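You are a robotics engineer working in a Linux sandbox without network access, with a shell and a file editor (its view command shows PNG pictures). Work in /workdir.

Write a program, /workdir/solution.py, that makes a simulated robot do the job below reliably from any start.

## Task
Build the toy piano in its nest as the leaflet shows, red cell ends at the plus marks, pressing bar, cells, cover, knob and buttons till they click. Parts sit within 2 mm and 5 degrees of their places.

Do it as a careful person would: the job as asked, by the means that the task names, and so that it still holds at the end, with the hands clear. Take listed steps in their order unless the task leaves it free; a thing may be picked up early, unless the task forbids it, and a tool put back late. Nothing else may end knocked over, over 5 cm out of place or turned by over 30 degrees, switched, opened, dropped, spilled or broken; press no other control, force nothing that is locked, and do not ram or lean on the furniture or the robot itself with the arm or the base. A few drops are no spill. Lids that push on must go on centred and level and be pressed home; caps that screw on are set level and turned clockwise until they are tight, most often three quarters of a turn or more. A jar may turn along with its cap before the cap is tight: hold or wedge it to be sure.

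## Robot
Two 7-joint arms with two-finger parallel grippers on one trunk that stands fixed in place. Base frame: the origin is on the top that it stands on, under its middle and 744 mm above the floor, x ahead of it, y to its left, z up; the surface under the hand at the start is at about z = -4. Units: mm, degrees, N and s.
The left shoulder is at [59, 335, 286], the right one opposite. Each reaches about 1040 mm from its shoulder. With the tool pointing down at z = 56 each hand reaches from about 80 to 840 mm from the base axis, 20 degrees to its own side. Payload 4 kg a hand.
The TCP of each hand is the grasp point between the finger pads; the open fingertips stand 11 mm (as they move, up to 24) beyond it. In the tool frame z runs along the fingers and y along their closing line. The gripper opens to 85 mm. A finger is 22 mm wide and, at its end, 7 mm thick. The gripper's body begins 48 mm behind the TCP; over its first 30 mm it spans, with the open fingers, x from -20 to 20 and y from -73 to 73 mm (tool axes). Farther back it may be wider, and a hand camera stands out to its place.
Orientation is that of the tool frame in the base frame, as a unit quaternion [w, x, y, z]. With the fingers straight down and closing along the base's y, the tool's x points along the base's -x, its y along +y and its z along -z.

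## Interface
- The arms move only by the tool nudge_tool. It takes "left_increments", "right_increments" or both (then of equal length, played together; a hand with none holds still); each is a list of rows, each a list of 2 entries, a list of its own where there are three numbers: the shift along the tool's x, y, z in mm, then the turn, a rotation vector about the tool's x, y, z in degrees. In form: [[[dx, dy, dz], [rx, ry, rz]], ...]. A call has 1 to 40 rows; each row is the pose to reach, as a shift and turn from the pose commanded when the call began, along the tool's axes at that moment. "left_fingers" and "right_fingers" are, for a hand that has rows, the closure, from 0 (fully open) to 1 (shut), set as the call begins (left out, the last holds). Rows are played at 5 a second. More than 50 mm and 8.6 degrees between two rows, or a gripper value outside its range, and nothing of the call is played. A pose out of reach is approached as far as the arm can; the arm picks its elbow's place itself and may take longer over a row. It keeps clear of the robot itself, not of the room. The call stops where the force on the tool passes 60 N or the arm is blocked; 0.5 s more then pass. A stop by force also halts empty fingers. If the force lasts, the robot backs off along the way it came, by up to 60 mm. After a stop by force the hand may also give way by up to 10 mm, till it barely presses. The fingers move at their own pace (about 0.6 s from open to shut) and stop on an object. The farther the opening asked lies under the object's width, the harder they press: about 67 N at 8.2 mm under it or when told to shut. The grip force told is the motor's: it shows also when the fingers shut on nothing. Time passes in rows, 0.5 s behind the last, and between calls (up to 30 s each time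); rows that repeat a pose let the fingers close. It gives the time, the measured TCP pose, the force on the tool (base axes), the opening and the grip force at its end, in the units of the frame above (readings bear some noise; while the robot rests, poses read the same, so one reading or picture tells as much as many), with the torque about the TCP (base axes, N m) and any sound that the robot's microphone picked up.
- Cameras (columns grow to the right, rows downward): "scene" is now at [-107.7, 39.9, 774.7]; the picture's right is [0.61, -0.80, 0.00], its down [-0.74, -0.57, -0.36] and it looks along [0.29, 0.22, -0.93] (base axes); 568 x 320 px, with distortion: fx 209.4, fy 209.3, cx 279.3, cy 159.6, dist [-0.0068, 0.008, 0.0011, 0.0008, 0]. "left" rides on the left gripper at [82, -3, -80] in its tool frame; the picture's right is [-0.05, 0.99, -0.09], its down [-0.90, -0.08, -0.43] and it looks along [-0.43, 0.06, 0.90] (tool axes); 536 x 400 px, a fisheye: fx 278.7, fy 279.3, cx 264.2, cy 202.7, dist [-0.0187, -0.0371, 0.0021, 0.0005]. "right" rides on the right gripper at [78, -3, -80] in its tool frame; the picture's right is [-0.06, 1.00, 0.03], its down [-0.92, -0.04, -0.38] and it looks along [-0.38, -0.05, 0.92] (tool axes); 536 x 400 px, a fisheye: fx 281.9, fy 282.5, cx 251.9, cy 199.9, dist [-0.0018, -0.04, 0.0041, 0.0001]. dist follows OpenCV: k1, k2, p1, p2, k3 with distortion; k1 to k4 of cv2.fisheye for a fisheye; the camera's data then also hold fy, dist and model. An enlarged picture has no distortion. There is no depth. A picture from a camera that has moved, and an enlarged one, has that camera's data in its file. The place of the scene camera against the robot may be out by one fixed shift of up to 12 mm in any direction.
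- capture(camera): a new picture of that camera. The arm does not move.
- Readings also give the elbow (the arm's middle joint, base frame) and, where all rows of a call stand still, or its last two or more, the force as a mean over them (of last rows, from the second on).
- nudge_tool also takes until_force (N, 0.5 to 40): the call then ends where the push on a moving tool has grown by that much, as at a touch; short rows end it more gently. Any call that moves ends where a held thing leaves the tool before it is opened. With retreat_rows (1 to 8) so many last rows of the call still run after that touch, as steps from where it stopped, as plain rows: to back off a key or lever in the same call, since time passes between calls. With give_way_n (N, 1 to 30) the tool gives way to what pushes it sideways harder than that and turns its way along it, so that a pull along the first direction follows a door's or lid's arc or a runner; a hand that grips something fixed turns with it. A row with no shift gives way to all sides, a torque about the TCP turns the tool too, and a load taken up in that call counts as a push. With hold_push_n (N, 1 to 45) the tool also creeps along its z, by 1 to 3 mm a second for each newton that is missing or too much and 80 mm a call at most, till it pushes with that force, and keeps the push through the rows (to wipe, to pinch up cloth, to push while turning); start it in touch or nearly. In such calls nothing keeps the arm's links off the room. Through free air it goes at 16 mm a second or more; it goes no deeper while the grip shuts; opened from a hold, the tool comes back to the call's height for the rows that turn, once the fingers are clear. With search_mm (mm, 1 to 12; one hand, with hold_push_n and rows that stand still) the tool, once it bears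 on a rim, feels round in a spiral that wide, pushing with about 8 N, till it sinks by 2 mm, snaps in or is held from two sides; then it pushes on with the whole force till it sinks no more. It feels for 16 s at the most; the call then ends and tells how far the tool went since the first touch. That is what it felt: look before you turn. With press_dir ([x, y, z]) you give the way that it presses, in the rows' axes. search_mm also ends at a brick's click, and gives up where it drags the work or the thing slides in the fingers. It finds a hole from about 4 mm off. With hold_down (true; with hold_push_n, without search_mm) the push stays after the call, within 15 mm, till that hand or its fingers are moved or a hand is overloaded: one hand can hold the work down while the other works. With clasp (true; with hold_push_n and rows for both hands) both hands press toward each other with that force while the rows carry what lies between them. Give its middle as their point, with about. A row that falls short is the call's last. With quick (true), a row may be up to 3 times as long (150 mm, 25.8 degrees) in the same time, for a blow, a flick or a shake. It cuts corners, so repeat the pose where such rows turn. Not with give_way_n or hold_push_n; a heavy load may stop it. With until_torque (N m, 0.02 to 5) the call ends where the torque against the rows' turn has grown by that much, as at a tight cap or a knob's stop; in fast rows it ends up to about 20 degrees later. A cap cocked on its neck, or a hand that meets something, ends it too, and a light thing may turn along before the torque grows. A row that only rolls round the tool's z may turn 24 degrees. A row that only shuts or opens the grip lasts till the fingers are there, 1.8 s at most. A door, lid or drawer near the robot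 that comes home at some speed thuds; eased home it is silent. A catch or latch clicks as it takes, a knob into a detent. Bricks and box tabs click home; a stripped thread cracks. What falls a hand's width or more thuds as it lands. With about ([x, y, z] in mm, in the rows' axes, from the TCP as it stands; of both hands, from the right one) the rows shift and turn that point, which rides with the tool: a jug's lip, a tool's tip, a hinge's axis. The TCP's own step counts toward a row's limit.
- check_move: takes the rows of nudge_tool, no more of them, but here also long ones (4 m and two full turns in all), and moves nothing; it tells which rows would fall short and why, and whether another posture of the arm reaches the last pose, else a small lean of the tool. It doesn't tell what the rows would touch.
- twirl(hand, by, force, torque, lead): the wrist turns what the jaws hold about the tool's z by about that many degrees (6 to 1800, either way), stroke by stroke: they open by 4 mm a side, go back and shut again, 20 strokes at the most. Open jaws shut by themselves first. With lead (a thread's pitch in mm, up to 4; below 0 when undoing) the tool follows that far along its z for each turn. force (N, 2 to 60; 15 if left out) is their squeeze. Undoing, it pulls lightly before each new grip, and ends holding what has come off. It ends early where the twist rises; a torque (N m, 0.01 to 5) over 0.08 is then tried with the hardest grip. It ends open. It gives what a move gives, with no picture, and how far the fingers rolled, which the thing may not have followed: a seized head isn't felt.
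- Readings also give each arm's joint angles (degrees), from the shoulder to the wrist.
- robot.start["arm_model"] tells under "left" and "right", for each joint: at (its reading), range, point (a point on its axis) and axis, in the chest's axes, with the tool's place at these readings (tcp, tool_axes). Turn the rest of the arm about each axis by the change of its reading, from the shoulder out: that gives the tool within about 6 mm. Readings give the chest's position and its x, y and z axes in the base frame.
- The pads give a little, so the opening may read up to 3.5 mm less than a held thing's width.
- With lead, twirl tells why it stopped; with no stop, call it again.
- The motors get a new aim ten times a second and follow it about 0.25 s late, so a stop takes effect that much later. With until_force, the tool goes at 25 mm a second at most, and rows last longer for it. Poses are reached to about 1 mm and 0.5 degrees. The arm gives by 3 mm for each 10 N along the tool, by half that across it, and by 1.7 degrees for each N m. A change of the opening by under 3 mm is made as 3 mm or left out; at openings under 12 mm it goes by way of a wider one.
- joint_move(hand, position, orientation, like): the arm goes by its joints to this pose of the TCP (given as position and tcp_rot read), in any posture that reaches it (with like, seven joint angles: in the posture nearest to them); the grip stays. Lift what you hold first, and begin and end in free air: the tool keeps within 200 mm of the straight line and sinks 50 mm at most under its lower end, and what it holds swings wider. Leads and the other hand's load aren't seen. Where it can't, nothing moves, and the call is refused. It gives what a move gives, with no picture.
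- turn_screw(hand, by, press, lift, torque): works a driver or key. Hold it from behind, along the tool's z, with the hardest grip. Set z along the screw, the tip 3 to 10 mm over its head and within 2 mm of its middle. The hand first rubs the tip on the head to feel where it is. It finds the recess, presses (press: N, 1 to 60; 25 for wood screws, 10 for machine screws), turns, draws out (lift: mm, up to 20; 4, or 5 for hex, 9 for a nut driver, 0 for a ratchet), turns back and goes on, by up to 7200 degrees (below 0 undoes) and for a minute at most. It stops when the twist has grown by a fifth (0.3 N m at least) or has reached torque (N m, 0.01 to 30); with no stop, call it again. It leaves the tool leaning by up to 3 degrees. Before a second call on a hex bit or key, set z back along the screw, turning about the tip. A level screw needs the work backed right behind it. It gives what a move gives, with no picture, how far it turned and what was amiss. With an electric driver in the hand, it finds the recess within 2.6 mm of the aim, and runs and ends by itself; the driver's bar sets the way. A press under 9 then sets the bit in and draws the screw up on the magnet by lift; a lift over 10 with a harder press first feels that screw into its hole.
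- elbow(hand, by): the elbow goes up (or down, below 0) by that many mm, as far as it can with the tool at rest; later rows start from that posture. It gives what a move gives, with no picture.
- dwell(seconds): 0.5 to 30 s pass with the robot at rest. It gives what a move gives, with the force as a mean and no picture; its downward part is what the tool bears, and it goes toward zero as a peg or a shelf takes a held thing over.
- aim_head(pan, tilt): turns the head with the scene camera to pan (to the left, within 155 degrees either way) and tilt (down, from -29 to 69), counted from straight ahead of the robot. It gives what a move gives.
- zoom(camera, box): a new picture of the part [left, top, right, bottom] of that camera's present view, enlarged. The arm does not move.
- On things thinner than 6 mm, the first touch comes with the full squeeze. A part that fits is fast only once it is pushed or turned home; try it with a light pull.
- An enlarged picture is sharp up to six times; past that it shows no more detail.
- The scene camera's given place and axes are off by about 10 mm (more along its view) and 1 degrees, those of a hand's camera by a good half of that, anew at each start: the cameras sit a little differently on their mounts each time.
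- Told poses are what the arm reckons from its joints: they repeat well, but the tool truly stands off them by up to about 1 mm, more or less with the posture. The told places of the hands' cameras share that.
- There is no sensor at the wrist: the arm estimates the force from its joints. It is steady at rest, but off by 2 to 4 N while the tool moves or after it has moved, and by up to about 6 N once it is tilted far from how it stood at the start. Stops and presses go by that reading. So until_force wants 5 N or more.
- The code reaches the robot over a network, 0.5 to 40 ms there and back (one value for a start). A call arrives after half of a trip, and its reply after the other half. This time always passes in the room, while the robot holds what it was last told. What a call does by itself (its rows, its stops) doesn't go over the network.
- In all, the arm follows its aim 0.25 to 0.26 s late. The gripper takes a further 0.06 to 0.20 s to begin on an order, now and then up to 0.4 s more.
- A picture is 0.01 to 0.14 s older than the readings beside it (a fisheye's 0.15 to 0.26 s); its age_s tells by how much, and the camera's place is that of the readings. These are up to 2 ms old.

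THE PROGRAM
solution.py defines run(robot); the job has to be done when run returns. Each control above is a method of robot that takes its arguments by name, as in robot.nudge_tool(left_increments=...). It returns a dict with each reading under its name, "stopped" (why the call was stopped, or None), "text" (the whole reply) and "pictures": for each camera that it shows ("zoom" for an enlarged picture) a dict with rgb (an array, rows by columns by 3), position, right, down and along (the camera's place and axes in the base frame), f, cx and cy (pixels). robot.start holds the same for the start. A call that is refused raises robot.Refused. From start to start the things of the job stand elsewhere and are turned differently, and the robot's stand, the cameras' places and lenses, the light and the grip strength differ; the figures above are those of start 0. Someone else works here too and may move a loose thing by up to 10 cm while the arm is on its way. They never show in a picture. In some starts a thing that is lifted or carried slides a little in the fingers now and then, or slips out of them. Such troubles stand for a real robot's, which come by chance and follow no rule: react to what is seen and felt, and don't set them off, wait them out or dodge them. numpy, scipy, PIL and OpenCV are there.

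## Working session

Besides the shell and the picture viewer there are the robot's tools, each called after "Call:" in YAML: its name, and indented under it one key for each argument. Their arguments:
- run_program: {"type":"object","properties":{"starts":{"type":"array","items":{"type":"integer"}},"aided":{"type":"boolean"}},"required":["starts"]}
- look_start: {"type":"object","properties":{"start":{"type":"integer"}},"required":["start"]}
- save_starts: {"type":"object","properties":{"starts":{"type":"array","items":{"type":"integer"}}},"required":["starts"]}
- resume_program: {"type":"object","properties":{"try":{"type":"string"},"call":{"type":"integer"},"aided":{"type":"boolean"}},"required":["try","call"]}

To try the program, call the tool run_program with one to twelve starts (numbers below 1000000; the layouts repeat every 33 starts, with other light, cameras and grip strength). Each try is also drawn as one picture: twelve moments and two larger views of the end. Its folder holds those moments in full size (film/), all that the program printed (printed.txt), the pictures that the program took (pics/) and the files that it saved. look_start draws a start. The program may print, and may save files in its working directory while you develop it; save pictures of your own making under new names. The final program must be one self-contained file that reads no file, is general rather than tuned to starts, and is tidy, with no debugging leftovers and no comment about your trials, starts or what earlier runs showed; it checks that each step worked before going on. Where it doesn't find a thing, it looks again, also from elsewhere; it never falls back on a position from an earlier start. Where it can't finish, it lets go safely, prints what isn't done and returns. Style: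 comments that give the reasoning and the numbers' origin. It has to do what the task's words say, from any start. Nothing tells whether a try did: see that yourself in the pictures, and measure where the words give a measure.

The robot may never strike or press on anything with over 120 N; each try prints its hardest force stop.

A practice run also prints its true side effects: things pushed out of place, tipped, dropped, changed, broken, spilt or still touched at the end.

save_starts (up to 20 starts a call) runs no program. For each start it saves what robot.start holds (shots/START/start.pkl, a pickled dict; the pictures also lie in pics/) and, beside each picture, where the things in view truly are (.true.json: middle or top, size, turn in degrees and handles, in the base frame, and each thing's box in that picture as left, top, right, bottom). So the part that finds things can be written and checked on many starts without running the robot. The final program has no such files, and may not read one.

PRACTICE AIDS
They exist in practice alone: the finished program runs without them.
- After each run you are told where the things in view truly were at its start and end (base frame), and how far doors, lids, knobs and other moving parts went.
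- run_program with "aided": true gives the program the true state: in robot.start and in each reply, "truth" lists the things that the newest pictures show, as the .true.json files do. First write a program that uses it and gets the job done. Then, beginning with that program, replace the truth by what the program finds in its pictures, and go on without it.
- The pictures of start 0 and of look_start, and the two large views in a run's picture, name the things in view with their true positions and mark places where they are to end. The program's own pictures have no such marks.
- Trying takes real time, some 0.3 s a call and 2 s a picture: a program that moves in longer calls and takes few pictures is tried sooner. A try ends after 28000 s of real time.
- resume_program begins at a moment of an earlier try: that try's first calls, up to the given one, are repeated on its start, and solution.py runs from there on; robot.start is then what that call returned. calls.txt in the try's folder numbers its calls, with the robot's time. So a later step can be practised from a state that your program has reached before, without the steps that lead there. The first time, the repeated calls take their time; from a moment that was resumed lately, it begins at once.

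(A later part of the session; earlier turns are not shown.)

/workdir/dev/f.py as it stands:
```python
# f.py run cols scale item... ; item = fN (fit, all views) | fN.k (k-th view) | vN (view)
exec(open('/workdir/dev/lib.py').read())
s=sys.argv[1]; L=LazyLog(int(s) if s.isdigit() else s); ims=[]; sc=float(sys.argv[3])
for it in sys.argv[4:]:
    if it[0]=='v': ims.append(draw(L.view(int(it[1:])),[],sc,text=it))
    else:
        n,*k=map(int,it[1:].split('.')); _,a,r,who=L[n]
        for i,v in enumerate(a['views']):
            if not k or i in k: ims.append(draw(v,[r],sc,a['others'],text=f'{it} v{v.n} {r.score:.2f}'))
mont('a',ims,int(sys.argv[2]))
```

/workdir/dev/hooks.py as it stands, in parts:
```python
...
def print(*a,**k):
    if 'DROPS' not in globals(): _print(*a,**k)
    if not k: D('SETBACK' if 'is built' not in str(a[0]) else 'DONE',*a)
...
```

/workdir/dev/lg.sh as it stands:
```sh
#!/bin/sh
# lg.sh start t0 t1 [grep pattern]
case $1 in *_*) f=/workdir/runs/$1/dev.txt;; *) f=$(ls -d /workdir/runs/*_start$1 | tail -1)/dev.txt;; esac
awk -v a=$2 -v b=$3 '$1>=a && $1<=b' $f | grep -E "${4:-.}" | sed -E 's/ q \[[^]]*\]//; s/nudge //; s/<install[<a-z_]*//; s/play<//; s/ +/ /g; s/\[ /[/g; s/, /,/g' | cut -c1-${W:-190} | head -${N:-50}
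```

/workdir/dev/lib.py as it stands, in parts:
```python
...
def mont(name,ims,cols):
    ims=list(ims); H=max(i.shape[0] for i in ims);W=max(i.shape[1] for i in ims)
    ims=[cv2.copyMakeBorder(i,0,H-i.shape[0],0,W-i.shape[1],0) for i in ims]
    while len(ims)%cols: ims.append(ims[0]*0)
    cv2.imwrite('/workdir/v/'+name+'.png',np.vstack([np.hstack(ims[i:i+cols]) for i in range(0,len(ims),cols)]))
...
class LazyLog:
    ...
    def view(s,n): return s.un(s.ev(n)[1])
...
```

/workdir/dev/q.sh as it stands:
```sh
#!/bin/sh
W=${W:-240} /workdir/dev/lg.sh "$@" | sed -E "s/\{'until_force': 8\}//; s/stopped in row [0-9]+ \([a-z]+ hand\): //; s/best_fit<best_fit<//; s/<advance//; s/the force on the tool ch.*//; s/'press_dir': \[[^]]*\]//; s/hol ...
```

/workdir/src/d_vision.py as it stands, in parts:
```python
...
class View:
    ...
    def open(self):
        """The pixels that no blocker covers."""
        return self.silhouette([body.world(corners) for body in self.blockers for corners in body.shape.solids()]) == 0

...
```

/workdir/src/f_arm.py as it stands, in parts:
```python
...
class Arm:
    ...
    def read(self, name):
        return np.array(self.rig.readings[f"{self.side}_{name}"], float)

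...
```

```bash
cd /workdir; cat src/j_plan.py; sed -n '/^def base_shape/,/^def /p' src/c_models.py
```

```text
# ---------------------------------------------------------------------------
# Choosing the hand and the grasp.
# ---------------------------------------------------------------------------
TAKE_GAP, LEAVE_GAP = 8.0, 3.5      # how much wider than a part the fingers stand to take it and to let it go
MEET_GAP = 20.0                     # and to take it from the other hand
DETOUR = 45                         # the cost of setting a part down on the way and taking it anew


@cache
def grasp_pose(grip, scale, heading, tilt):
    """The TCP in the part's frame. The hand tilts about its closing line, so the pads stay flat on the part."""
    x, up = (a.ravel() for a in np.meshgrid(span(11, 0.25), np.arange(0, 30, 0.25)))
    pad = np.column_stack([x, 0 * x, fingertip(grip.width * scale) - up])
    rounded = np.hypot(np.maximum(np.abs(x) - 8, 0), np.maximum(3 - up, 0)) <= 3
    pad = apply(hand_pose(heading, tilt), pad[rounded])
    lift = grip.tips * scale - pad[:, 2].min()
    touch = pad[pad[:, 2] + lift < grip.top * scale].mean(0)
    return shift(*(np.array(grip.place) * scale - touch[:2]), lift) @ hand_pose(heading, tilt)


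def finger_points(opening):
    """Points all over the last 30 mm of both fingers: the pads, and the links behind them."""
    x, y, up = (a.ravel() for a in np.meshgrid(span(1, 0.25), span(1, 0.2), (0, 4, 7.5, 12.5, 18, 24, 30)))
    pads = np.column_stack([10 * x, np.copysign(opening / 2, y) + 6.6 * y, fingertip(opening) - up])
    links = pads * (0.8, 1, 1) + np.outer(y * np.interp(up, (7.5, 12.5), (4.7, 6.6)), Y)
    return np.vstack([pads, links[up > 7]])


def fingertip_marks(opening):
    """Two slabs just beyond the fingertips, to stand for whatever they have run into."""
    marks = Shape()
    for y in (-opening / 2 - 6.6, opening / 2):
        marks.box((-8, y, fingertip(opening) - 1), (8, y + 6.6, fingertip(opening) + 3), edges=False)
    return marks


def crowding(T, opening, obstacles):
    """How many of the fingers' points lie in or under these bodies."""
    points = apply(T, finger_points(opening))
    return sum(body.shape.hides(body.local(points), body.local(T[:3, 3] + 1e4 * Z), 0.2).sum() for body in obstacles)


def clutter(view, body, T, opening):
    """The length of the edges (mm) that the view shows beside the body, where the fingertips would come down."""
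    tip = fingertip(opening)
    prints = [apply(T, [(x, g * (opening / 2 + y), tip - z) for x in (-11.5, 11.5) for y in (-3, 7.5) for z in (0, 6)])
              for g in (-1, 1)]
    px = view.f / view.project(body.middle)[1]
    own = view.silhouette([body.world(corners) for corners in body.shape.solids()])
    own = cv2.dilate(own, np.ones((int(3 * px) | 1,) * 2))
    return np.count_nonzero(view.steps & (view.silhouette(prints) > own)) / px


@dataclass(frozen=True)
class Manner:
    """How a part sits in a hand."""
    arm: Arm
    grip: object        # a Grip or a Pinch
    heading: int
    tilt: int


def roomy_grips(grip, body, obstacles):
    """The grip moved along the body to where the fingers have most room: between two fins, they have 1 mm to spare."""
    grips = [replace(grip, place=(grip.place[0] + x, 0), cost=abs(x) / 3) for x in span(14, 1)]
    found = []
    for tilt, yaw in itertools.product((0, 13), (0, 180)):
        crowds = [crowding(raised(body.pose @ turn(Z * yaw) @ grasp_pose(other, body.scale, 0, tilt), 3),
                           grip.width * body.scale + TAKE_GAP, obstacles) + other.cost for other in grips]
        found.append(grips[2 + np.argmin(np.convolve(crowds, (1, 2, 3, 2, 1), "valid"))])
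    return found


def holds(arms, kind, grips, body, spare, hindrance):
    """The ways to hold the body, as {manner: (cost, grasp)}, each at its best turn within the part's symmetry.

    A cost of 10 is about as bad as a tilt of 20 degrees. hindrance(T, opening) gives the cost of what is in the way.
    """
    found = {}
    for grip, back, tilt in itertools.product(dict.fromkeys(grips), (0, 180), (0, 13, -13, 20, -20, 30, 40, 50)):
        if back and kind.repeat < 360:
            continue
        opening = grip.width * body.scale + spare
        for yaw in range(0, 360, kind.repeat):
            grasp = turn(Z * yaw) @ grasp_pose(grip, body.scale, grip.heading + back, tilt)
            T = body.pose @ grasp
            strains = {arm: arm.strain(opening, T, shift(Z * 70) @ T) for arm in arms}
            if min(strains.values()) < np.inf:
                # Tilted backward, the camera comes low and sees the part at a glancing angle.
                cost = grip.cost + max(tilt ** 2 / 40, -1.5 * tilt) + hindrance(T, opening)
                for arm, strain in strains.items():
                    manner = Manner(arm, grip, grip.heading + back, tilt)
                    if cost + strain < found.get(manner, [np.inf])[0]:
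                        found[manner] = (cost + strain, grasp)
    return found


@dataclass
class Carry:
    """One hand takes a part with one grasp and sets it down with another that the part's symmetry makes alike."""
    cost: float
    manner: Manner
    take: np.ndarray
    leave: np.ndarray


def best_carry(start, end, failures):
    """The cheapest manner that both sets of holds share; one that has failed costs more each time, and so does its arm."""
    carries = [Carry(start[manner][0] + end[manner][0] + sum(20 * (other == manner) + 8 * (other.arm is manner.arm) for other in failures),
                     manner, start[manner][1], end[manner][1]) for manner in start if manner in end]
    return min(carries, key=lambda carry: carry.cost, default=Carry(np.inf, None, None, None))


def pinch_poses(pinch, body, tilts):
    """Costs, sides, tilts and poses of the TCP for that pinch. Friction holds a part that sits 16 degrees askew."""
    frame = body.pose_at(pinch.place[0])
    line = frame[:3, :3] @ pinch.line
    heading, slope = np.degrees([np.arctan2(line[1], line[0]), np.arcsin(np.clip(line[2], -1, 1))])
    for side, tilt, askew in itertools.product((90, -90), tilts, (0, 8, 16)):
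        lean = slope - np.copysign(askew, slope)
        # Leaning farther, the knuckles would come down to the height of the base's pins.
        if askew <= abs(slope) and abs(lean) < 36:
            yield (lean ** 2 / 30 + tilt ** 2 / 60 + 1.3 * askew + abs(pinch.place[0]) / 2, side, tilt,
                   shift(apply(frame, np.array(pinch.place) * body.scale)) @ turn(unit(np.cross(line, Z)) * lean)
                   @ hand_pose(heading + side, tilt) @ shift(Z * (pinch.reach - fingertip(pinch.width))))


def stands_up(grasp):
    """Whether the hand can set the part upright on the table with this grasp."""
    return grasp[2, 2] < -0.6 and abs(grasp[2, 1]) < 0.45


def best_pinch(arms, part, obstacles):
    """How to pick up a part that lies anyhow."""
    carries = [Carry(np.inf, None, None, None)]
    for pinch in part.kind.pinches:
        width = pinch.width * part.body.scale
        for cost, side, tilt, T in pinch_poses(pinch, part.body, (0, 20, 45)):
            grasp = inv(part.body.pose_at(pinch.place[0])) @ T
            # The fingers need room both open and shut, but may stop a little short.
            cost += (12 * np.sqrt(sum(crowding(raised(T, 2), width + spare, obstacles) for spare in (0, TAKE_GAP)))
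                     + DETOUR * (not stands_up(grasp)) + part.slip_cost(tilt))
            for arm in arms:
                manner = Manner(arm, pinch, side, tilt)
                failed = sum(other.grip == pinch for other in part.failures) + part.failures.count(manner)
                carries.append(Carry(cost + arm.strain(width + TAKE_GAP, T, raised(T, 70)) + 15 * failed,
                                     manner, grasp, grasp))
    return min(carries, key=lambda carry: carry.cost)


def meeting(giver, kind):
    """Where the hands can meet in the air so that the other one takes the load from its top side.

    Gives the giver's pose, the taker's pinch and its grasp, or None.
    """
    taker, load = giver.other, giver.load
    own, grasps = giver.balls(np.eye(4)), []
    for pinch in kind.pinches:
        for cost, _, _, grasp in pinch_poses(pinch, Body(kind.laid, np.eye(4), load.scale), (0, 20)):
            balls = taker.balls(load.pose @ grasp, pinch.width + MEET_GAP)
            room = np.min(np.linalg.norm(own[:, None, :3] - balls[:, :3], axis=2) - own[:, 3:] - balls[:, 3])
            if room > 5:
                grasps.append((cost + 3 * max(0, 15 - room) + gap(load.pose @ grasp, np.eye(4))[0] / 2, pinch, grasp))
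    options = [(np.inf, None)]
    for (cost, pinch, grasp), x, lean, spin in itertools.product(
            sorted(grasps, key=lambda option: option[0])[:6], (320, 400, 480), (45, 70, 90), range(0, 360, 30)):
        T = shift(x, 0, giver.room.table + 200) @ turn(X * -giver.sign * lean) @ hand_pose(spin, 0)
        U = T @ load.pose @ grasp
        # Each hand comes from its own side. The limp strip must not stand on end.
        if U[1, 2] * giver.sign > 0.4 and U[2, 2] < 0.3:
            cost += sum(arm.strain(WIDE, V, V @ shift(Z * -90)) for arm, V in ((giver, T), (taker, U)))
            options.append((cost + 100 * kind.long * abs((T @ load.pose)[2, 0]), (T, pinch, grasp)))
    return min(options, key=lambda option: option[0])[1]


def base_shape():
    s = Shape()

    def blade(x, y, w, length, top):
        s.box((x - w, y - length, 0), (x + w, y + length, top - 2), edges=False)
        s.line((x, y - length, top), (x, y + length, top))
        for a in (-1, 1):
            s.line((x + a * w, y - length, 0), (x + a * w, y + length, 0), X * a, -Z)
            for b in (-1, 1):
                s.line((x + a * w, y + b * length, 0), (x + a * w, y + b * length, top - 2), X * a, Y * b)

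    s.box((-108, -5.9, 0), (108, 5.9, 12.8), step=3)
    for x in KEY_X:
        s.pin(x, 0, 12.8, 25.05, 1.97, 1, 1.8)
    for x in np.arange(-112, 113, 28):
        blade(x, -45, 0.6, 4, 19.7)
    for x in (-100, -56, 0, 56, 100):
        s.box((x - 1.9, -82, 0), (x + 1.9, -62, 2.05))
    for g in (-1, 1):
        s.pin(g * 56, -72, 2, 12.65, 1.97, 1, 1.8)
        for x, y, r, shoulder, tip in ((116, 0, 5, 25.6, 33.1), (118, -26, 4, 14.85, 22.05),
                                       (118, 66, 4, 14.85, 22.05)):
            s.drum((g * x, y, 0), r, shoulder)
            s.circle((g * x, y, shoulder), r, 90, 0)
            s.pin(g * x, y, shoulder, tip, 1.97, 1, 2)
    for x in (-63, -9, 45, 99):
        blade(x, 41, 1, 5, 16.1)
    for middle, g in itertools.product(CELL_X, (-1, 1)):
        x = middle + g * 18
        s.box((x - 2, 33.4, 0), (x + 2, 48.6, 3.8))
        s.box((x - 2, 31.35, 0), (x + 2, 33.4, 12.1))
        s.box((x - 2, 48.6, 0), (x + 2, 50.65, 12.1))
        # Only the stroke that plus and minus share: which is which is read from their colour.
        s.outline([(middle + g * MARK_X + a * 4.9, MARK_Y + b, 0) for a, b in ((1, 1), (-1, 1), (-1, -1), (1, -1))])
    s.circle((-96, 39, 6), 22.8, 90, 0)
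    s.circle((-96, 39, 6), 21.3, 90, 180)
    s.circle((-96, 39, 0), 22.8, -90, 0)
    for lo, hi in (((-128, -99), (-125.3, 75)), ((125.3, -99), (128, 75)),
                   ((-128, -99), (128, -96.6)), ((-128, 72.6), (128, 75))):
        s.box(lo + (0,), hi + (16.2,), edges=False)
    s.box((-136, -108, -10), (136, 84, -0.3), edges=False)
    s.box((-147, -120, -10), (147, 95, -5), edges=False)
    return s


def board_shape():
```

```bash
cd /workdir; W=170 N=45 dev/q.sh 030_start100 740 1290 'PLAN|SETBACK|FALLEN'; echo; W=170 N=30 dev/q.sh 030_start117 150 900 'PLAN (red|key bar)|SETBACK|FALLEN'
```

```text
 761.9 PLAN cell 1 [423.44 -377.36 9.48] tilt 0 right Grip [0 0] 14.3 180 0 0 
 773.5 SETBACK cell 1: it slipped out of the fingers
 793.5 FALLEN #379 cell 1 [144,143,142] sc 0.87 n 581 [416.91 -380.14 10.48] up [-0. 0. 1.] cpu 1 [([416.0,-381.0,10.0],106)]
 793.5 PLAN cell 1 [416.91 -380.14 10.48] tilt 0 right Pinch [0 0 0] 14.3 90 0 0 
 807.7 SETBACK cell 1: the fingers met something beside it
 830.1 FALLEN #387 cell 1 [148,147,146] sc 0.89 n 579 [416.69 -379.69 9.4 ] up [0. -0. 1.] cpu 1 [([416.0,-381.0,10.0],106)]
 830.1 PLAN cell 1 [416.69 -379.69 9.4 ] tilt 0 right Pinch [0 0 0] 50.4 90 0 0 
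 845.9 SETBACK cell 1: it slipped out of the fingers
 871.6 FALLEN #395 cell 1 [152,151,150] sc 0.92 n 579 [412.5 -378.56 9.69] up [-0. 0. 1.] cpu 1 [([412.0,-379.0,10.0],119)]
 871.6 PLAN cell 1 [412.5 -378.56 9.69] tilt 0 right Pinch [-10 0 0] 14.3 90 0 5 
 884.4 SETBACK cell 1: the fingers met something beside it
 906.5 FALLEN #403 cell 1 [156,155,154] sc 0.93 n 580 [412.26 -378.67 10.04] up [-0. -0. 1.] cpu 1 [([412.0,-379.0,10.0],119)]
 906.5 PLAN cell 1 [412.26 -378.67 10.04] tilt 0 right Pinch [10 0 0] 14.3 90 0 5 
 920.6 SETBACK cell 1: the fingers met something beside it
 943.2 FALLEN #411 cell 1 [160,159,158] sc 0.79 n 580 [412.32 -378.6 10.35] up [0.01 0. 1. ] cpu 1 [([412.0,-379.0,10.0],119)]
 943.2 PLAN cell 1 [412.32 -378.6 10.35] tilt 0 right Pinch [0 0 0] 50.4 -90 0 15 
 962.1 SETBACK cell 1: the fingers met something beside it
 981.6 FALLEN #419 cell 1 [164,163,162] sc 0.88 n 580 [412.42 -378.49 9.66] up [-0. 0. 1.] cpu 1 [([412.0,-379.0,10.0],119)]
 981.6 PLAN cell 1 [412.42 -378.49 9.66] tilt 0 left Grip [0 0] 14.3 180 30 231 
1012.9 SETBACK cell 1: the fingers met something beside it
1052.0 FALLEN #427 cell 1 [168,167,166] sc 0.91 n 579 [412.49 -378.73 10.32] up [-0. 0. 1.] cpu 1 [([412.0,-379.0,10.0],119)]
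1052.0 PLAN cell 1 [412.49 -378.73 10.32] tilt 0 right Pinch [20 0 0] 14.3 90 0 144 
1066.4 SETBACK cell 1: the fingers met something beside it
1089.3 FALLEN #435 cell 1 [172,171,170] sc 0.96 n 580 [412.56 -378.54 9.59] up [-0. 0. 1.] cpu 1 [([412.0,-379.0,10.0],119)]
1089.3 PLAN cell 1 [412.56 -378.54 9.59] tilt 0 left Grip [0 0] 14.3 180 20 264 
1117.1 SETBACK cell 1: the fingers met something beside it
1154.5 FALLEN #443 cell 1 [176,175,174] sc 0.94 n 580 [412.48 -378.66 10.06] up [0. 0. 1.] cpu 1 [([412.0,-379.0,10.0],119)]
1154.5 PLAN cell 1 [412.48 -378.66 10.06] tilt 0 left Grip [-20 0] 14.3 180 30 305 
1186.9 SETBACK cell 1: it slipped out of the fingers
1227.3 FALLEN #451 cell 1 [180,179,178] sc 0.82 n 668 [384.04 -214.66 4.45] up [-0.02 -0. 1. ] cpu 2 [([384.0,-215.0,4.0],90)]
1227.3 PLAN cell 1 [384.04 -214.66 4.45] tilt 1 right Pinch [-20 0 0] 14.3 90 0 10 
1287.9 FALLEN #459 cell 1 [184,183,182] sc 0.97 n 582 [460.85 1.72 9.76] up [-0.01 -0. 1. ] cpu 1 [([462.0,1.0,10.0],79)]
1287.9 PLAN cell 1 [460.85 1.72 9.76] tilt 0 left Grip [0 0] 14.3 0 0 30 

 241.8 SETBACK red key: no hand can get at it
 244.3 SETBACK red key: no hand can get at it
 246.9 SETBACK red key: no hand can get at it
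 249.4 SETBACK red key: no hand can get at it
 252.0 SETBACK red key: no hand can get at it
 264.0 FALLEN #90 red key [48,47,46] sc 0.74 n 973 [739.69 578.69 1.09] up [0. 0. 1.] cpu 4 [([742.0,579.0,2.0],0)]
 264.0 PLAN red key [739.69 578.69 1.09] tilt 0 left Grip [0 -72] 25.8 270 13 93 
 314.7 SETBACK orange key: it does not lie as it was seen
 412.9 SETBACK green key: it does not lie as it was seen
 627.5 PLAN key bar [591.3 319.65 14.28] tilt 5 left Grip [28 0] 14 0 0 34 
 683.5 SETBACK key bar: it does not click
 694.9 FALLEN #423 key bar [144,143,142] sc 0.44 n 1176 [384.86 386.07 40.26] up [-0.03 -0.09 1. ] cpu 7 [([386.0,386.0,37.0],2)]
 694.9 PLAN key bar [384.86 386.07 40.26] tilt 6 left Pinch [0 0 4] 14 90 0 1 
 746.0 FALLEN #453 key bar [148,147,146] sc 0.64 n 1176 [235.21 0.56 -0.51] up [-0. -0.14 0.99] cpu 5 [([234.0,-1.0,-1.0],0)]
 746.0 PLAN key bar [235.21 0.56 -0.51] tilt 8 left Grip [28 0] 14 0 13 32 
```

```bash
cd /workdir; python dev/f.py 030_start100 3 0.8 v140 v141 v144 v145 v152 v153;  W=190 N=40 dev/q.sh 030_start100 761 847 ' c[0-9]+ .*(take|insert|put_down)'
```

```text
 765.2 c424 r fly<travel<take 8 p [422.9,-377.8,75.3] F [0.6,0.4,-1.1] o 22.8 0.1 
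 767.1 c425 r move<feel<take 7  p [422.8,-377.6,53.5] F [0.1,0.3,0.9] o 22.8 0.0 
 768.8 c427 r move<feel<take 5  p [422.3,-377.0,42.8] F [-0.3,-1.0,0.5] o 22.8 0.1 
 770.7 c428 r move<feel<take 7  p [422.6,-377.3,30.7] F [0.8,-0.2,-1.1] o 22.8 0.0 
 772.2 c429 r grip<close_on<take 3 p [422.7,-377.3,30.8] F [0.8,-1.4,-0.3] o 14.0 33.7 
 773.5 c430 r fly<travel<insert 15 p [422.7,-377.2,78.4] F [0.2,-0.2,-1.6] o 5.6 0.0 STOP the held thing left the tool; the commanded pose is now the measured 
 802.5 c441 r fly<travel<take 17 p [416.7,-379.9,76.2] F [0.3,0.4,0.2] o 22.8 0.0 
 804.3 c442 r move<feel<take 6  p [415.9,-379.8,57.1] F [-0.3,-1.0,-0.8] o 22.8 0.1 
 806.0 c444 r move<feel<take 5  p [415.5,-379.8,46.5] F [-0.5,0.1,0.2] o 22.8 0.1 
 807.7 c445 r move<feel<take 8  p [414.5,-379.9,39.0] F [-0.1,0.5,0.9] o 22.8 0.1 STOP 
 837.1 c457 r fly<travel<take 8 p [416.7,-379.4,72.6] F [1.2,0.4,-2.2] o 58.0 0.1 
 838.8 c458 r move<feel<take 6  p [415.9,-379.4,53.2] F [-1.0,0.4,1.3] o 58.0 0.1 
 840.5 c460 r move<feel<take 5  p [416.4,-379.7,43.0] F [-0.5,0.4,0.8] o 58.0 0.1 
 842.6 c461 r move<feel<take 8  p [417.2,-379.6,28.0] F [0.7,-0.3,2.0] o 58.0 0.1 
 844.0 c462 r grip<close_on<take 3 p [415.8,-379.0,29.4] F [-0.4,-0.2,3.8] o 50.4 37.1 
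```

View /workdir/v/a.png

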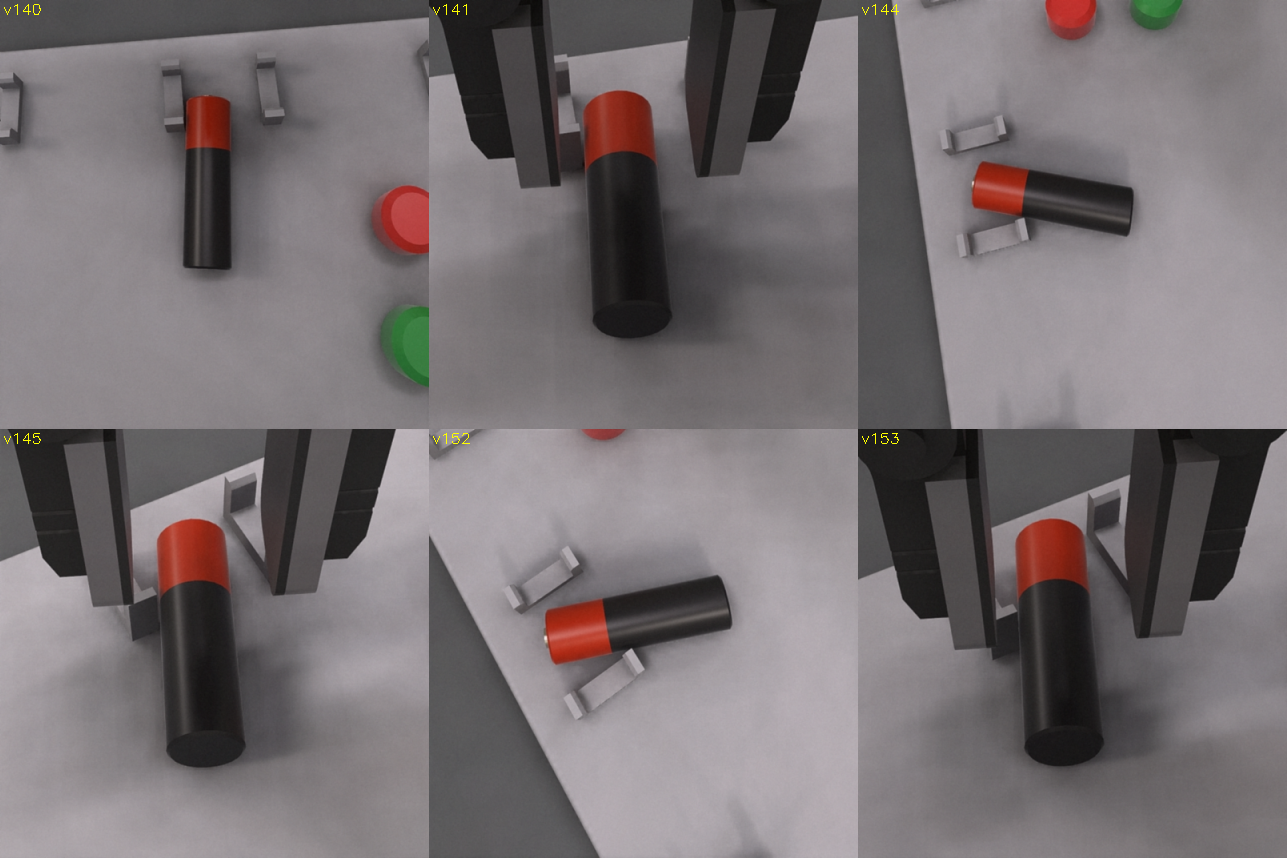

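```bash
cd /workdir; for s in 102 104 108 129 131; do echo == $s; grep -E "PLAN cell|SETBACK cell|view .*(inspect|take)" runs/030_start$s/dev.txt | grep -B3 "SETBACK cell" | sed -E 's/ +/ /g' | cut -c1-130; done; cat src/d_vision.py | sed -n 1,110p; cat dev/lib.py
```

```text
== 102
 736.1 view 145 right look_from<inspect<advance
 736.1 PLAN cell 1 [ 495.05 -515.47 9.02] tilt 0 right Grip [0 0] 14.3 0 0 73 
 741.2 view 146 right take<advance<install
 744.2 SETBACK cell 1: the fingers met something beside it
--
 900.0 view 161 right look_from<inspect<advance
 900.0 PLAN cell 3 [ 459.65 -433.46 8.89] tilt 1 right Grip [0 0] 14.3 0 0 55 
 905.1 view 162 right take<advance<install
 908.0 SETBACK cell 3: the fingers met something beside it
== 104
 697.0 view 147 left look_from<inspect<advance
 697.0 PLAN cell 3 [361.9 -36.28 9.98] tilt 1 left Grip [0 0] 14.3 180 13 16 
 707.2 view 148 left take<advance<install
 710.8 SETBACK cell 3: the fingers met something beside it
== 108
 920.4 view 153 right look_from<inspect<advance
 920.4 PLAN cell 2 [363.81 -13.65 12.38] tilt 0 right Grip [0 0] 14.3 180 0 54 
 925.8 view 154 right take<advance<install
 929.1 SETBACK cell 2: the fingers met something beside it
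== 129
 727.9 view 140 right look_from<inspect<advance
 727.9 PLAN cell 1 [ 389.23 -176.6 11.96] tilt 1 right Grip [0 0] 14.3 180 0 44 
 733.3 view 141 right take<advance<install
 738.4 SETBACK cell 1: the fingers closed to 20.5 mm with 86 N on a part 13.6 mm wide
== 131
 738.1 view 144 left look_from<inspect<advance
 738.1 PLAN cell 2 [388.83 159.6 7.84] tilt 1 left Grip [0 0] 14.3 0 0 8 
 743.2 view 145 left take<advance<install
 746.5 SETBACK cell 2: the fingers met something beside it
# ---------------------------------------------------------------------------
# Pictures, and fitting the wire models to their edges.
# ---------------------------------------------------------------------------
def camera_pose(picture):
    T = shift(picture["position"])
    axes = np.column_stack([picture["right"], picture["down"], picture["along"]])
    T[:3, :3] = Rotation.from_matrix(axes).as_matrix()
    return T


def sample(image, uv):
    grid = uv.reshape(uv.shape[0], -1, 2).astype(np.float32)
    values = cv2.remap(image, grid, None, cv2.INTER_LINEAR, borderMode=cv2.BORDER_REPLICATE)
    return values.reshape(uv.shape[:-1] + image.shape[2:])


class View:
    """An enlarged picture (which has no distortion) with its camera's pose and what blocks its sight."""

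    def __init__(self, picture, pose, blockers=()):
        self.rgb = picture["rgb"]
        self.f = picture["f"]
        self.centre = np.array([picture["cx"], picture["cy"]])
        self.size = np.array(self.rgb.shape[1::-1])
        self.pose = pose
        self.blockers = list(blockers)
        self.smooth = cv2.GaussianBlur(self.rgb.astype(np.float32), (0, 0), 0.8)

    @property
    def eye(self):
        return self.pose[:3, 3]

    def carried(self, T):
        view = copy.copy(self)
        view.pose, view.blockers = T @ self.pose, [body.carried(T) for body in self.blockers]
        return view

    @cached_property
    def hsv(self):
        """Hue, saturation and brightness. Table, trays and paper are grey, which gives the colour cast."""
        px = self.smooth[::6, ::6].reshape(-1, 3)
        px = px[(px.min(1) > 45) & (px.max(1) < 245) & (px.min(1) > 0.68 * px.max(1))]
        cast = np.median(px / px.mean(1, keepdims=True), axis=0) if len(px) > 300 else np.float32(1)
        return cv2.cvtColor(self.smooth / cast, cv2.COLOR_RGB2HSV)

    @cached_property
    def open(self):
        """The pixels that no blocker covers."""
        return self.silhouette([body.world(corners) for body in self.blockers for corners in body.shape.solids()]) == 0

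    @cached_property
    def steps(self):
        """The pixels on sharp edges; shadows and the table's grain are softer."""
        return cv2.Canny(cv2.GaussianBlur(self.rgb, (0, 0), 1.0), 30, 60, L2gradient=True) > 0

    @cached_property
    def grain(self):
        """The step, in grey levels a pixel, that grain alone seldom reaches. A third of any picture is plain."""
        slopes = np.linalg.norm(self.smooth[::4, 2:] - self.smooth[::4, :-2], axis=2) / 2
        return max(2.2, 2.8 * np.percentile(slopes, 35))

    @cached_property
    def edge_distances(self):
        """For normals in steps of 22.5 degrees, how many pixels away the nearest edge with such a normal is."""
        slopes = cv2.Sobel(self.smooth, -1, 1, 0) + 1j * cv2.Sobel(self.smooth, -1, 0, 1)
        doubled = np.angle(np.sum(slopes ** 2, axis=2), deg=True)
        edges = cv2.Canny(np.uint8(self.smooth), 6 * self.grain, 12 * self.grain, L2gradient=True) > 0
        return np.array([cv2.distanceTransform(np.uint8(~edges | (np.abs(wrap(doubled - 45 * k)) > 45)), cv2.DIST_L2, 3)
                         for k in range(8)])

    def silhouette(self, solids):
        mask = np.zeros(self.rgb.shape[:2], np.uint8)
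        for corners in solids:
            uv, depth = self.project(corners)
            if depth.min() > 1:
                cv2.fillConvexPoly(mask, cv2.convexHull(np.rint(uv).astype(np.int32)), 1)
        return mask

    def chroma(self):
        """From 0 to 1, how surely each pixel is coloured; in the dark, grain alone gives some saturation."""
        return np.clip((self.hsv[..., 1] - 0.15 - 8 / (self.hsv[..., 2] + 1)) / 0.12, 0, 1)

    def tint(self, hue):
        """From 0 to 1, how surely each pixel has that hue. The kit's colours lie at least 23 degrees apart."""
        return np.clip((20 - np.abs(wrap(self.hsv[..., 0] - hue))) / 6, 0, 1) * self.chroma()

    def darkness(self):
        return -np.log(self.hsv[..., 2] + 15)

    def hue_at(self, points):
        x, y = np.clip(np.rint(self.project(points)[0]), 0, self.size - 1).astype(int).T
        h, s, _ = self.hsv[y, x].T
        return float(np.angle(np.sum(s ** 2 * np.exp(1j * np.radians(h))), deg=True))

    def project(self, points):
        q = apply(inv(self.pose), points)
        depth = np.maximum(q[..., 2], 1.0)
        return self.f * q[..., :2] / depth[..., None] + self.centre, depth

    def shows(self, uv, border=3):
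        return np.all((uv > border) & (uv < self.size - 1 - border), axis=-1)

    def sees(self, points):
        return self.shows(self.project(points)[0]) & ~self.blocked(points, margin=2)

    def on_level(self, uv, z):
        """Where the rays of these pixels meet the level z."""
        xy = (np.asarray(uv, float) - self.centre) / self.f
        ray = np.concatenate([xy, np.ones(xy.shape[:-1] + (1,))], axis=-1) @ self.pose[:3, :3].T
        return self.eye + ray * ((z - self.eye[2]) / np.minimum(ray[..., 2:], -0.05))
import os,glob,pickle,sys,time,json
exec(''.join(open(f).read() for f in sorted(glob.glob('/workdir/src/*.py'))))
np.set_printoptions(suppress=True,linewidth=170,precision=2)
def draw(v,bodies,sc=1.0,others=(),flip=True,text=''):
    im=cv2.resize(v.rgb[:,:,::-1],None,fx=sc,fy=sc,interpolation=cv2.INTER_CUBIC if sc>=1 else cv2.INTER_AREA)
    for b in bodies:
        e=visible_edges(b,v,others)
        if len(e.index)<1: continue
        find_edges(e,1); m,w=nearest_edges(e,np.zeros(len(e.uv)),.2)
        for u,k in zip(e.uv,w): cv2.circle(im,tuple(int(round(((x+.5)*sc-.5)*8)) for x in u),5,(0,255,0) if k>.15 else (0,0,255),-1,cv2.LINE_AA,3)
    if flip: im=im[::-1,::-1].copy()
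    cv2.putText(im,text,(3,14),0,0.5,(0,255,255),1); return im
def mont(name,ims,cols):
    ims=list(ims); H=max(i.shape[0] for i in ims);W=max(i.shape[1] for i in ims)
    ims=[cv2.copyMakeBorder(i,0,H-i.shape[0],0,W-i.shape[1],0) for i in ims]
    while len(ims)%cols: ims.append(ims[0]*0)
    cv2.imwrite('/workdir/v/'+name+'.png',np.vstack([np.hstack(ims[i:i+cols]) for i in range(0,len(ims),cols)]))
def truth(s): return json.load(open(f'/workdir/shots/{s%33}/pics/000_scene.true.json'))['things']
SC=np.load('/workdir/dev/scales.npy')
def rundir(s): return sorted(glob.glob(f'/workdir/runs/*_start{s}'))[-1] if isinstance(s,int) else '/workdir/runs/'+s
def loadlog(s):
    memo={}
    def un(o):
        if isinstance(o,dict):
            if '__c' not in o: return {k:un(v) for k,v in o.items()}
            if id(o) not in memo:
                d={k:un(v) for k,v in o.items() if k!='__c'}
                if o['__c']=='View':
                    x=View(dict(rgb=cv2.imdecode(np.frombuffer(d.pop('rgb'),np.uint8),1),f=d['f'],cx=d['centre'][0],cy=d['centre'][1]),d['pose'],d['blockers'])
                else: x=object.__new__(globals()[o['__c']])
                x.__dict__.update(d); memo[id(o)]=x
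            return memo[id(o)]
        if isinstance(o,(list,tuple)): return [un(v) for v in o]
        return o
    raw=pickle.load(open(rundir(s)+'/log.pkl','rb')); return un(raw)
def views(L,who=''): return [e[1] for e in L if e[0]=='view' and who in e[1].who]
class LazyLog:
    def __init__(s,r): s.raw=pickle.load(open(rundir(r)+'/log.pkl','rb')); s.memo={}
    def un(s,o):
        if isinstance(o,dict):
            if '__c' not in o: return {k:s.un(v) for k,v in o.items()}
            if id(o) not in s.memo:
                d={k:s.un(v) for k,v in o.items() if k!='__c'}
                if o['__c']=='View': x=View(dict(rgb=cv2.imdecode(np.frombuffer(d.pop('rgb'),np.uint8),1),f=d['f'],cx=d['centre'][0],cy=d['centre'][1]),d['pose'],d['blockers'])
                else: x=object.__new__(globals()[o['__c']])
                x.__dict__.update(d); s.memo[id(o)]=x
            return s.memo[id(o)]
        if isinstance(o,(list,tuple)): return [s.un(v) for v in o]
        return o
    def __getitem__(s,i): return s.un(s.raw[i])
    def ev(s,n): return [e for e in s.raw if e[0]=='view' and e[1]['n']==n][0]
    def view(s,n): return s.un(s.ev(n)[1])
    def truth(s,n,name=''): return [t for t in s.ev(n)[2] or [] if name in t['name']]
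    def ns(s,who): return [e[1]['n'] for e in s.raw if e[0]=='view' and who in e[1]['who']]
    @property
    def base(s): return s.un([e for e in s.raw if e[0]=='base'][0][1])
def loadck(r,n):
    u=pickle.Unpickler(open(rundir(r)+'/ck%d.pkl'%n,'rb')); u.persistent_load=lambda k: None if k=='robot' else globals()[k]
    return u.load()
```

```bash
cd /workdir; cat > /tmp/t.py <<'EOF'
exec(open('/workdir/dev/lib.py').read())
ims=[];ims2=[]
for s,n in [(102,145),(102,161),(104,147),(108,153),(129,140),(131,144)]:
    L=LazyLog('030_start%d'%s); v=L.view(n); im=v.rgb[:,:,::-1].copy(); im[v.steps]=(0,255,0)
    ims.append(cv2.resize(im,(320,320),interpolation=cv2.INTER_AREA)); ims.append(cv2.resize(L.view(n+1).rgb[:,:,::-1],(320,320),interpolation=cv2.INTER_AREA)); print(s,v.rgb.shape,v.grain)
    del L
mont('a',ims,4)
EOF
python /tmp/t.py
```

```text
102 (536, 536, 3) 2.2
102 (536, 536, 3) 2.2
104 (536, 536, 3) 2.2
108 (536, 536, 3) 2.509801
129 (536, 536, 3) 2.2
131 (536, 536, 3) 2.2
```

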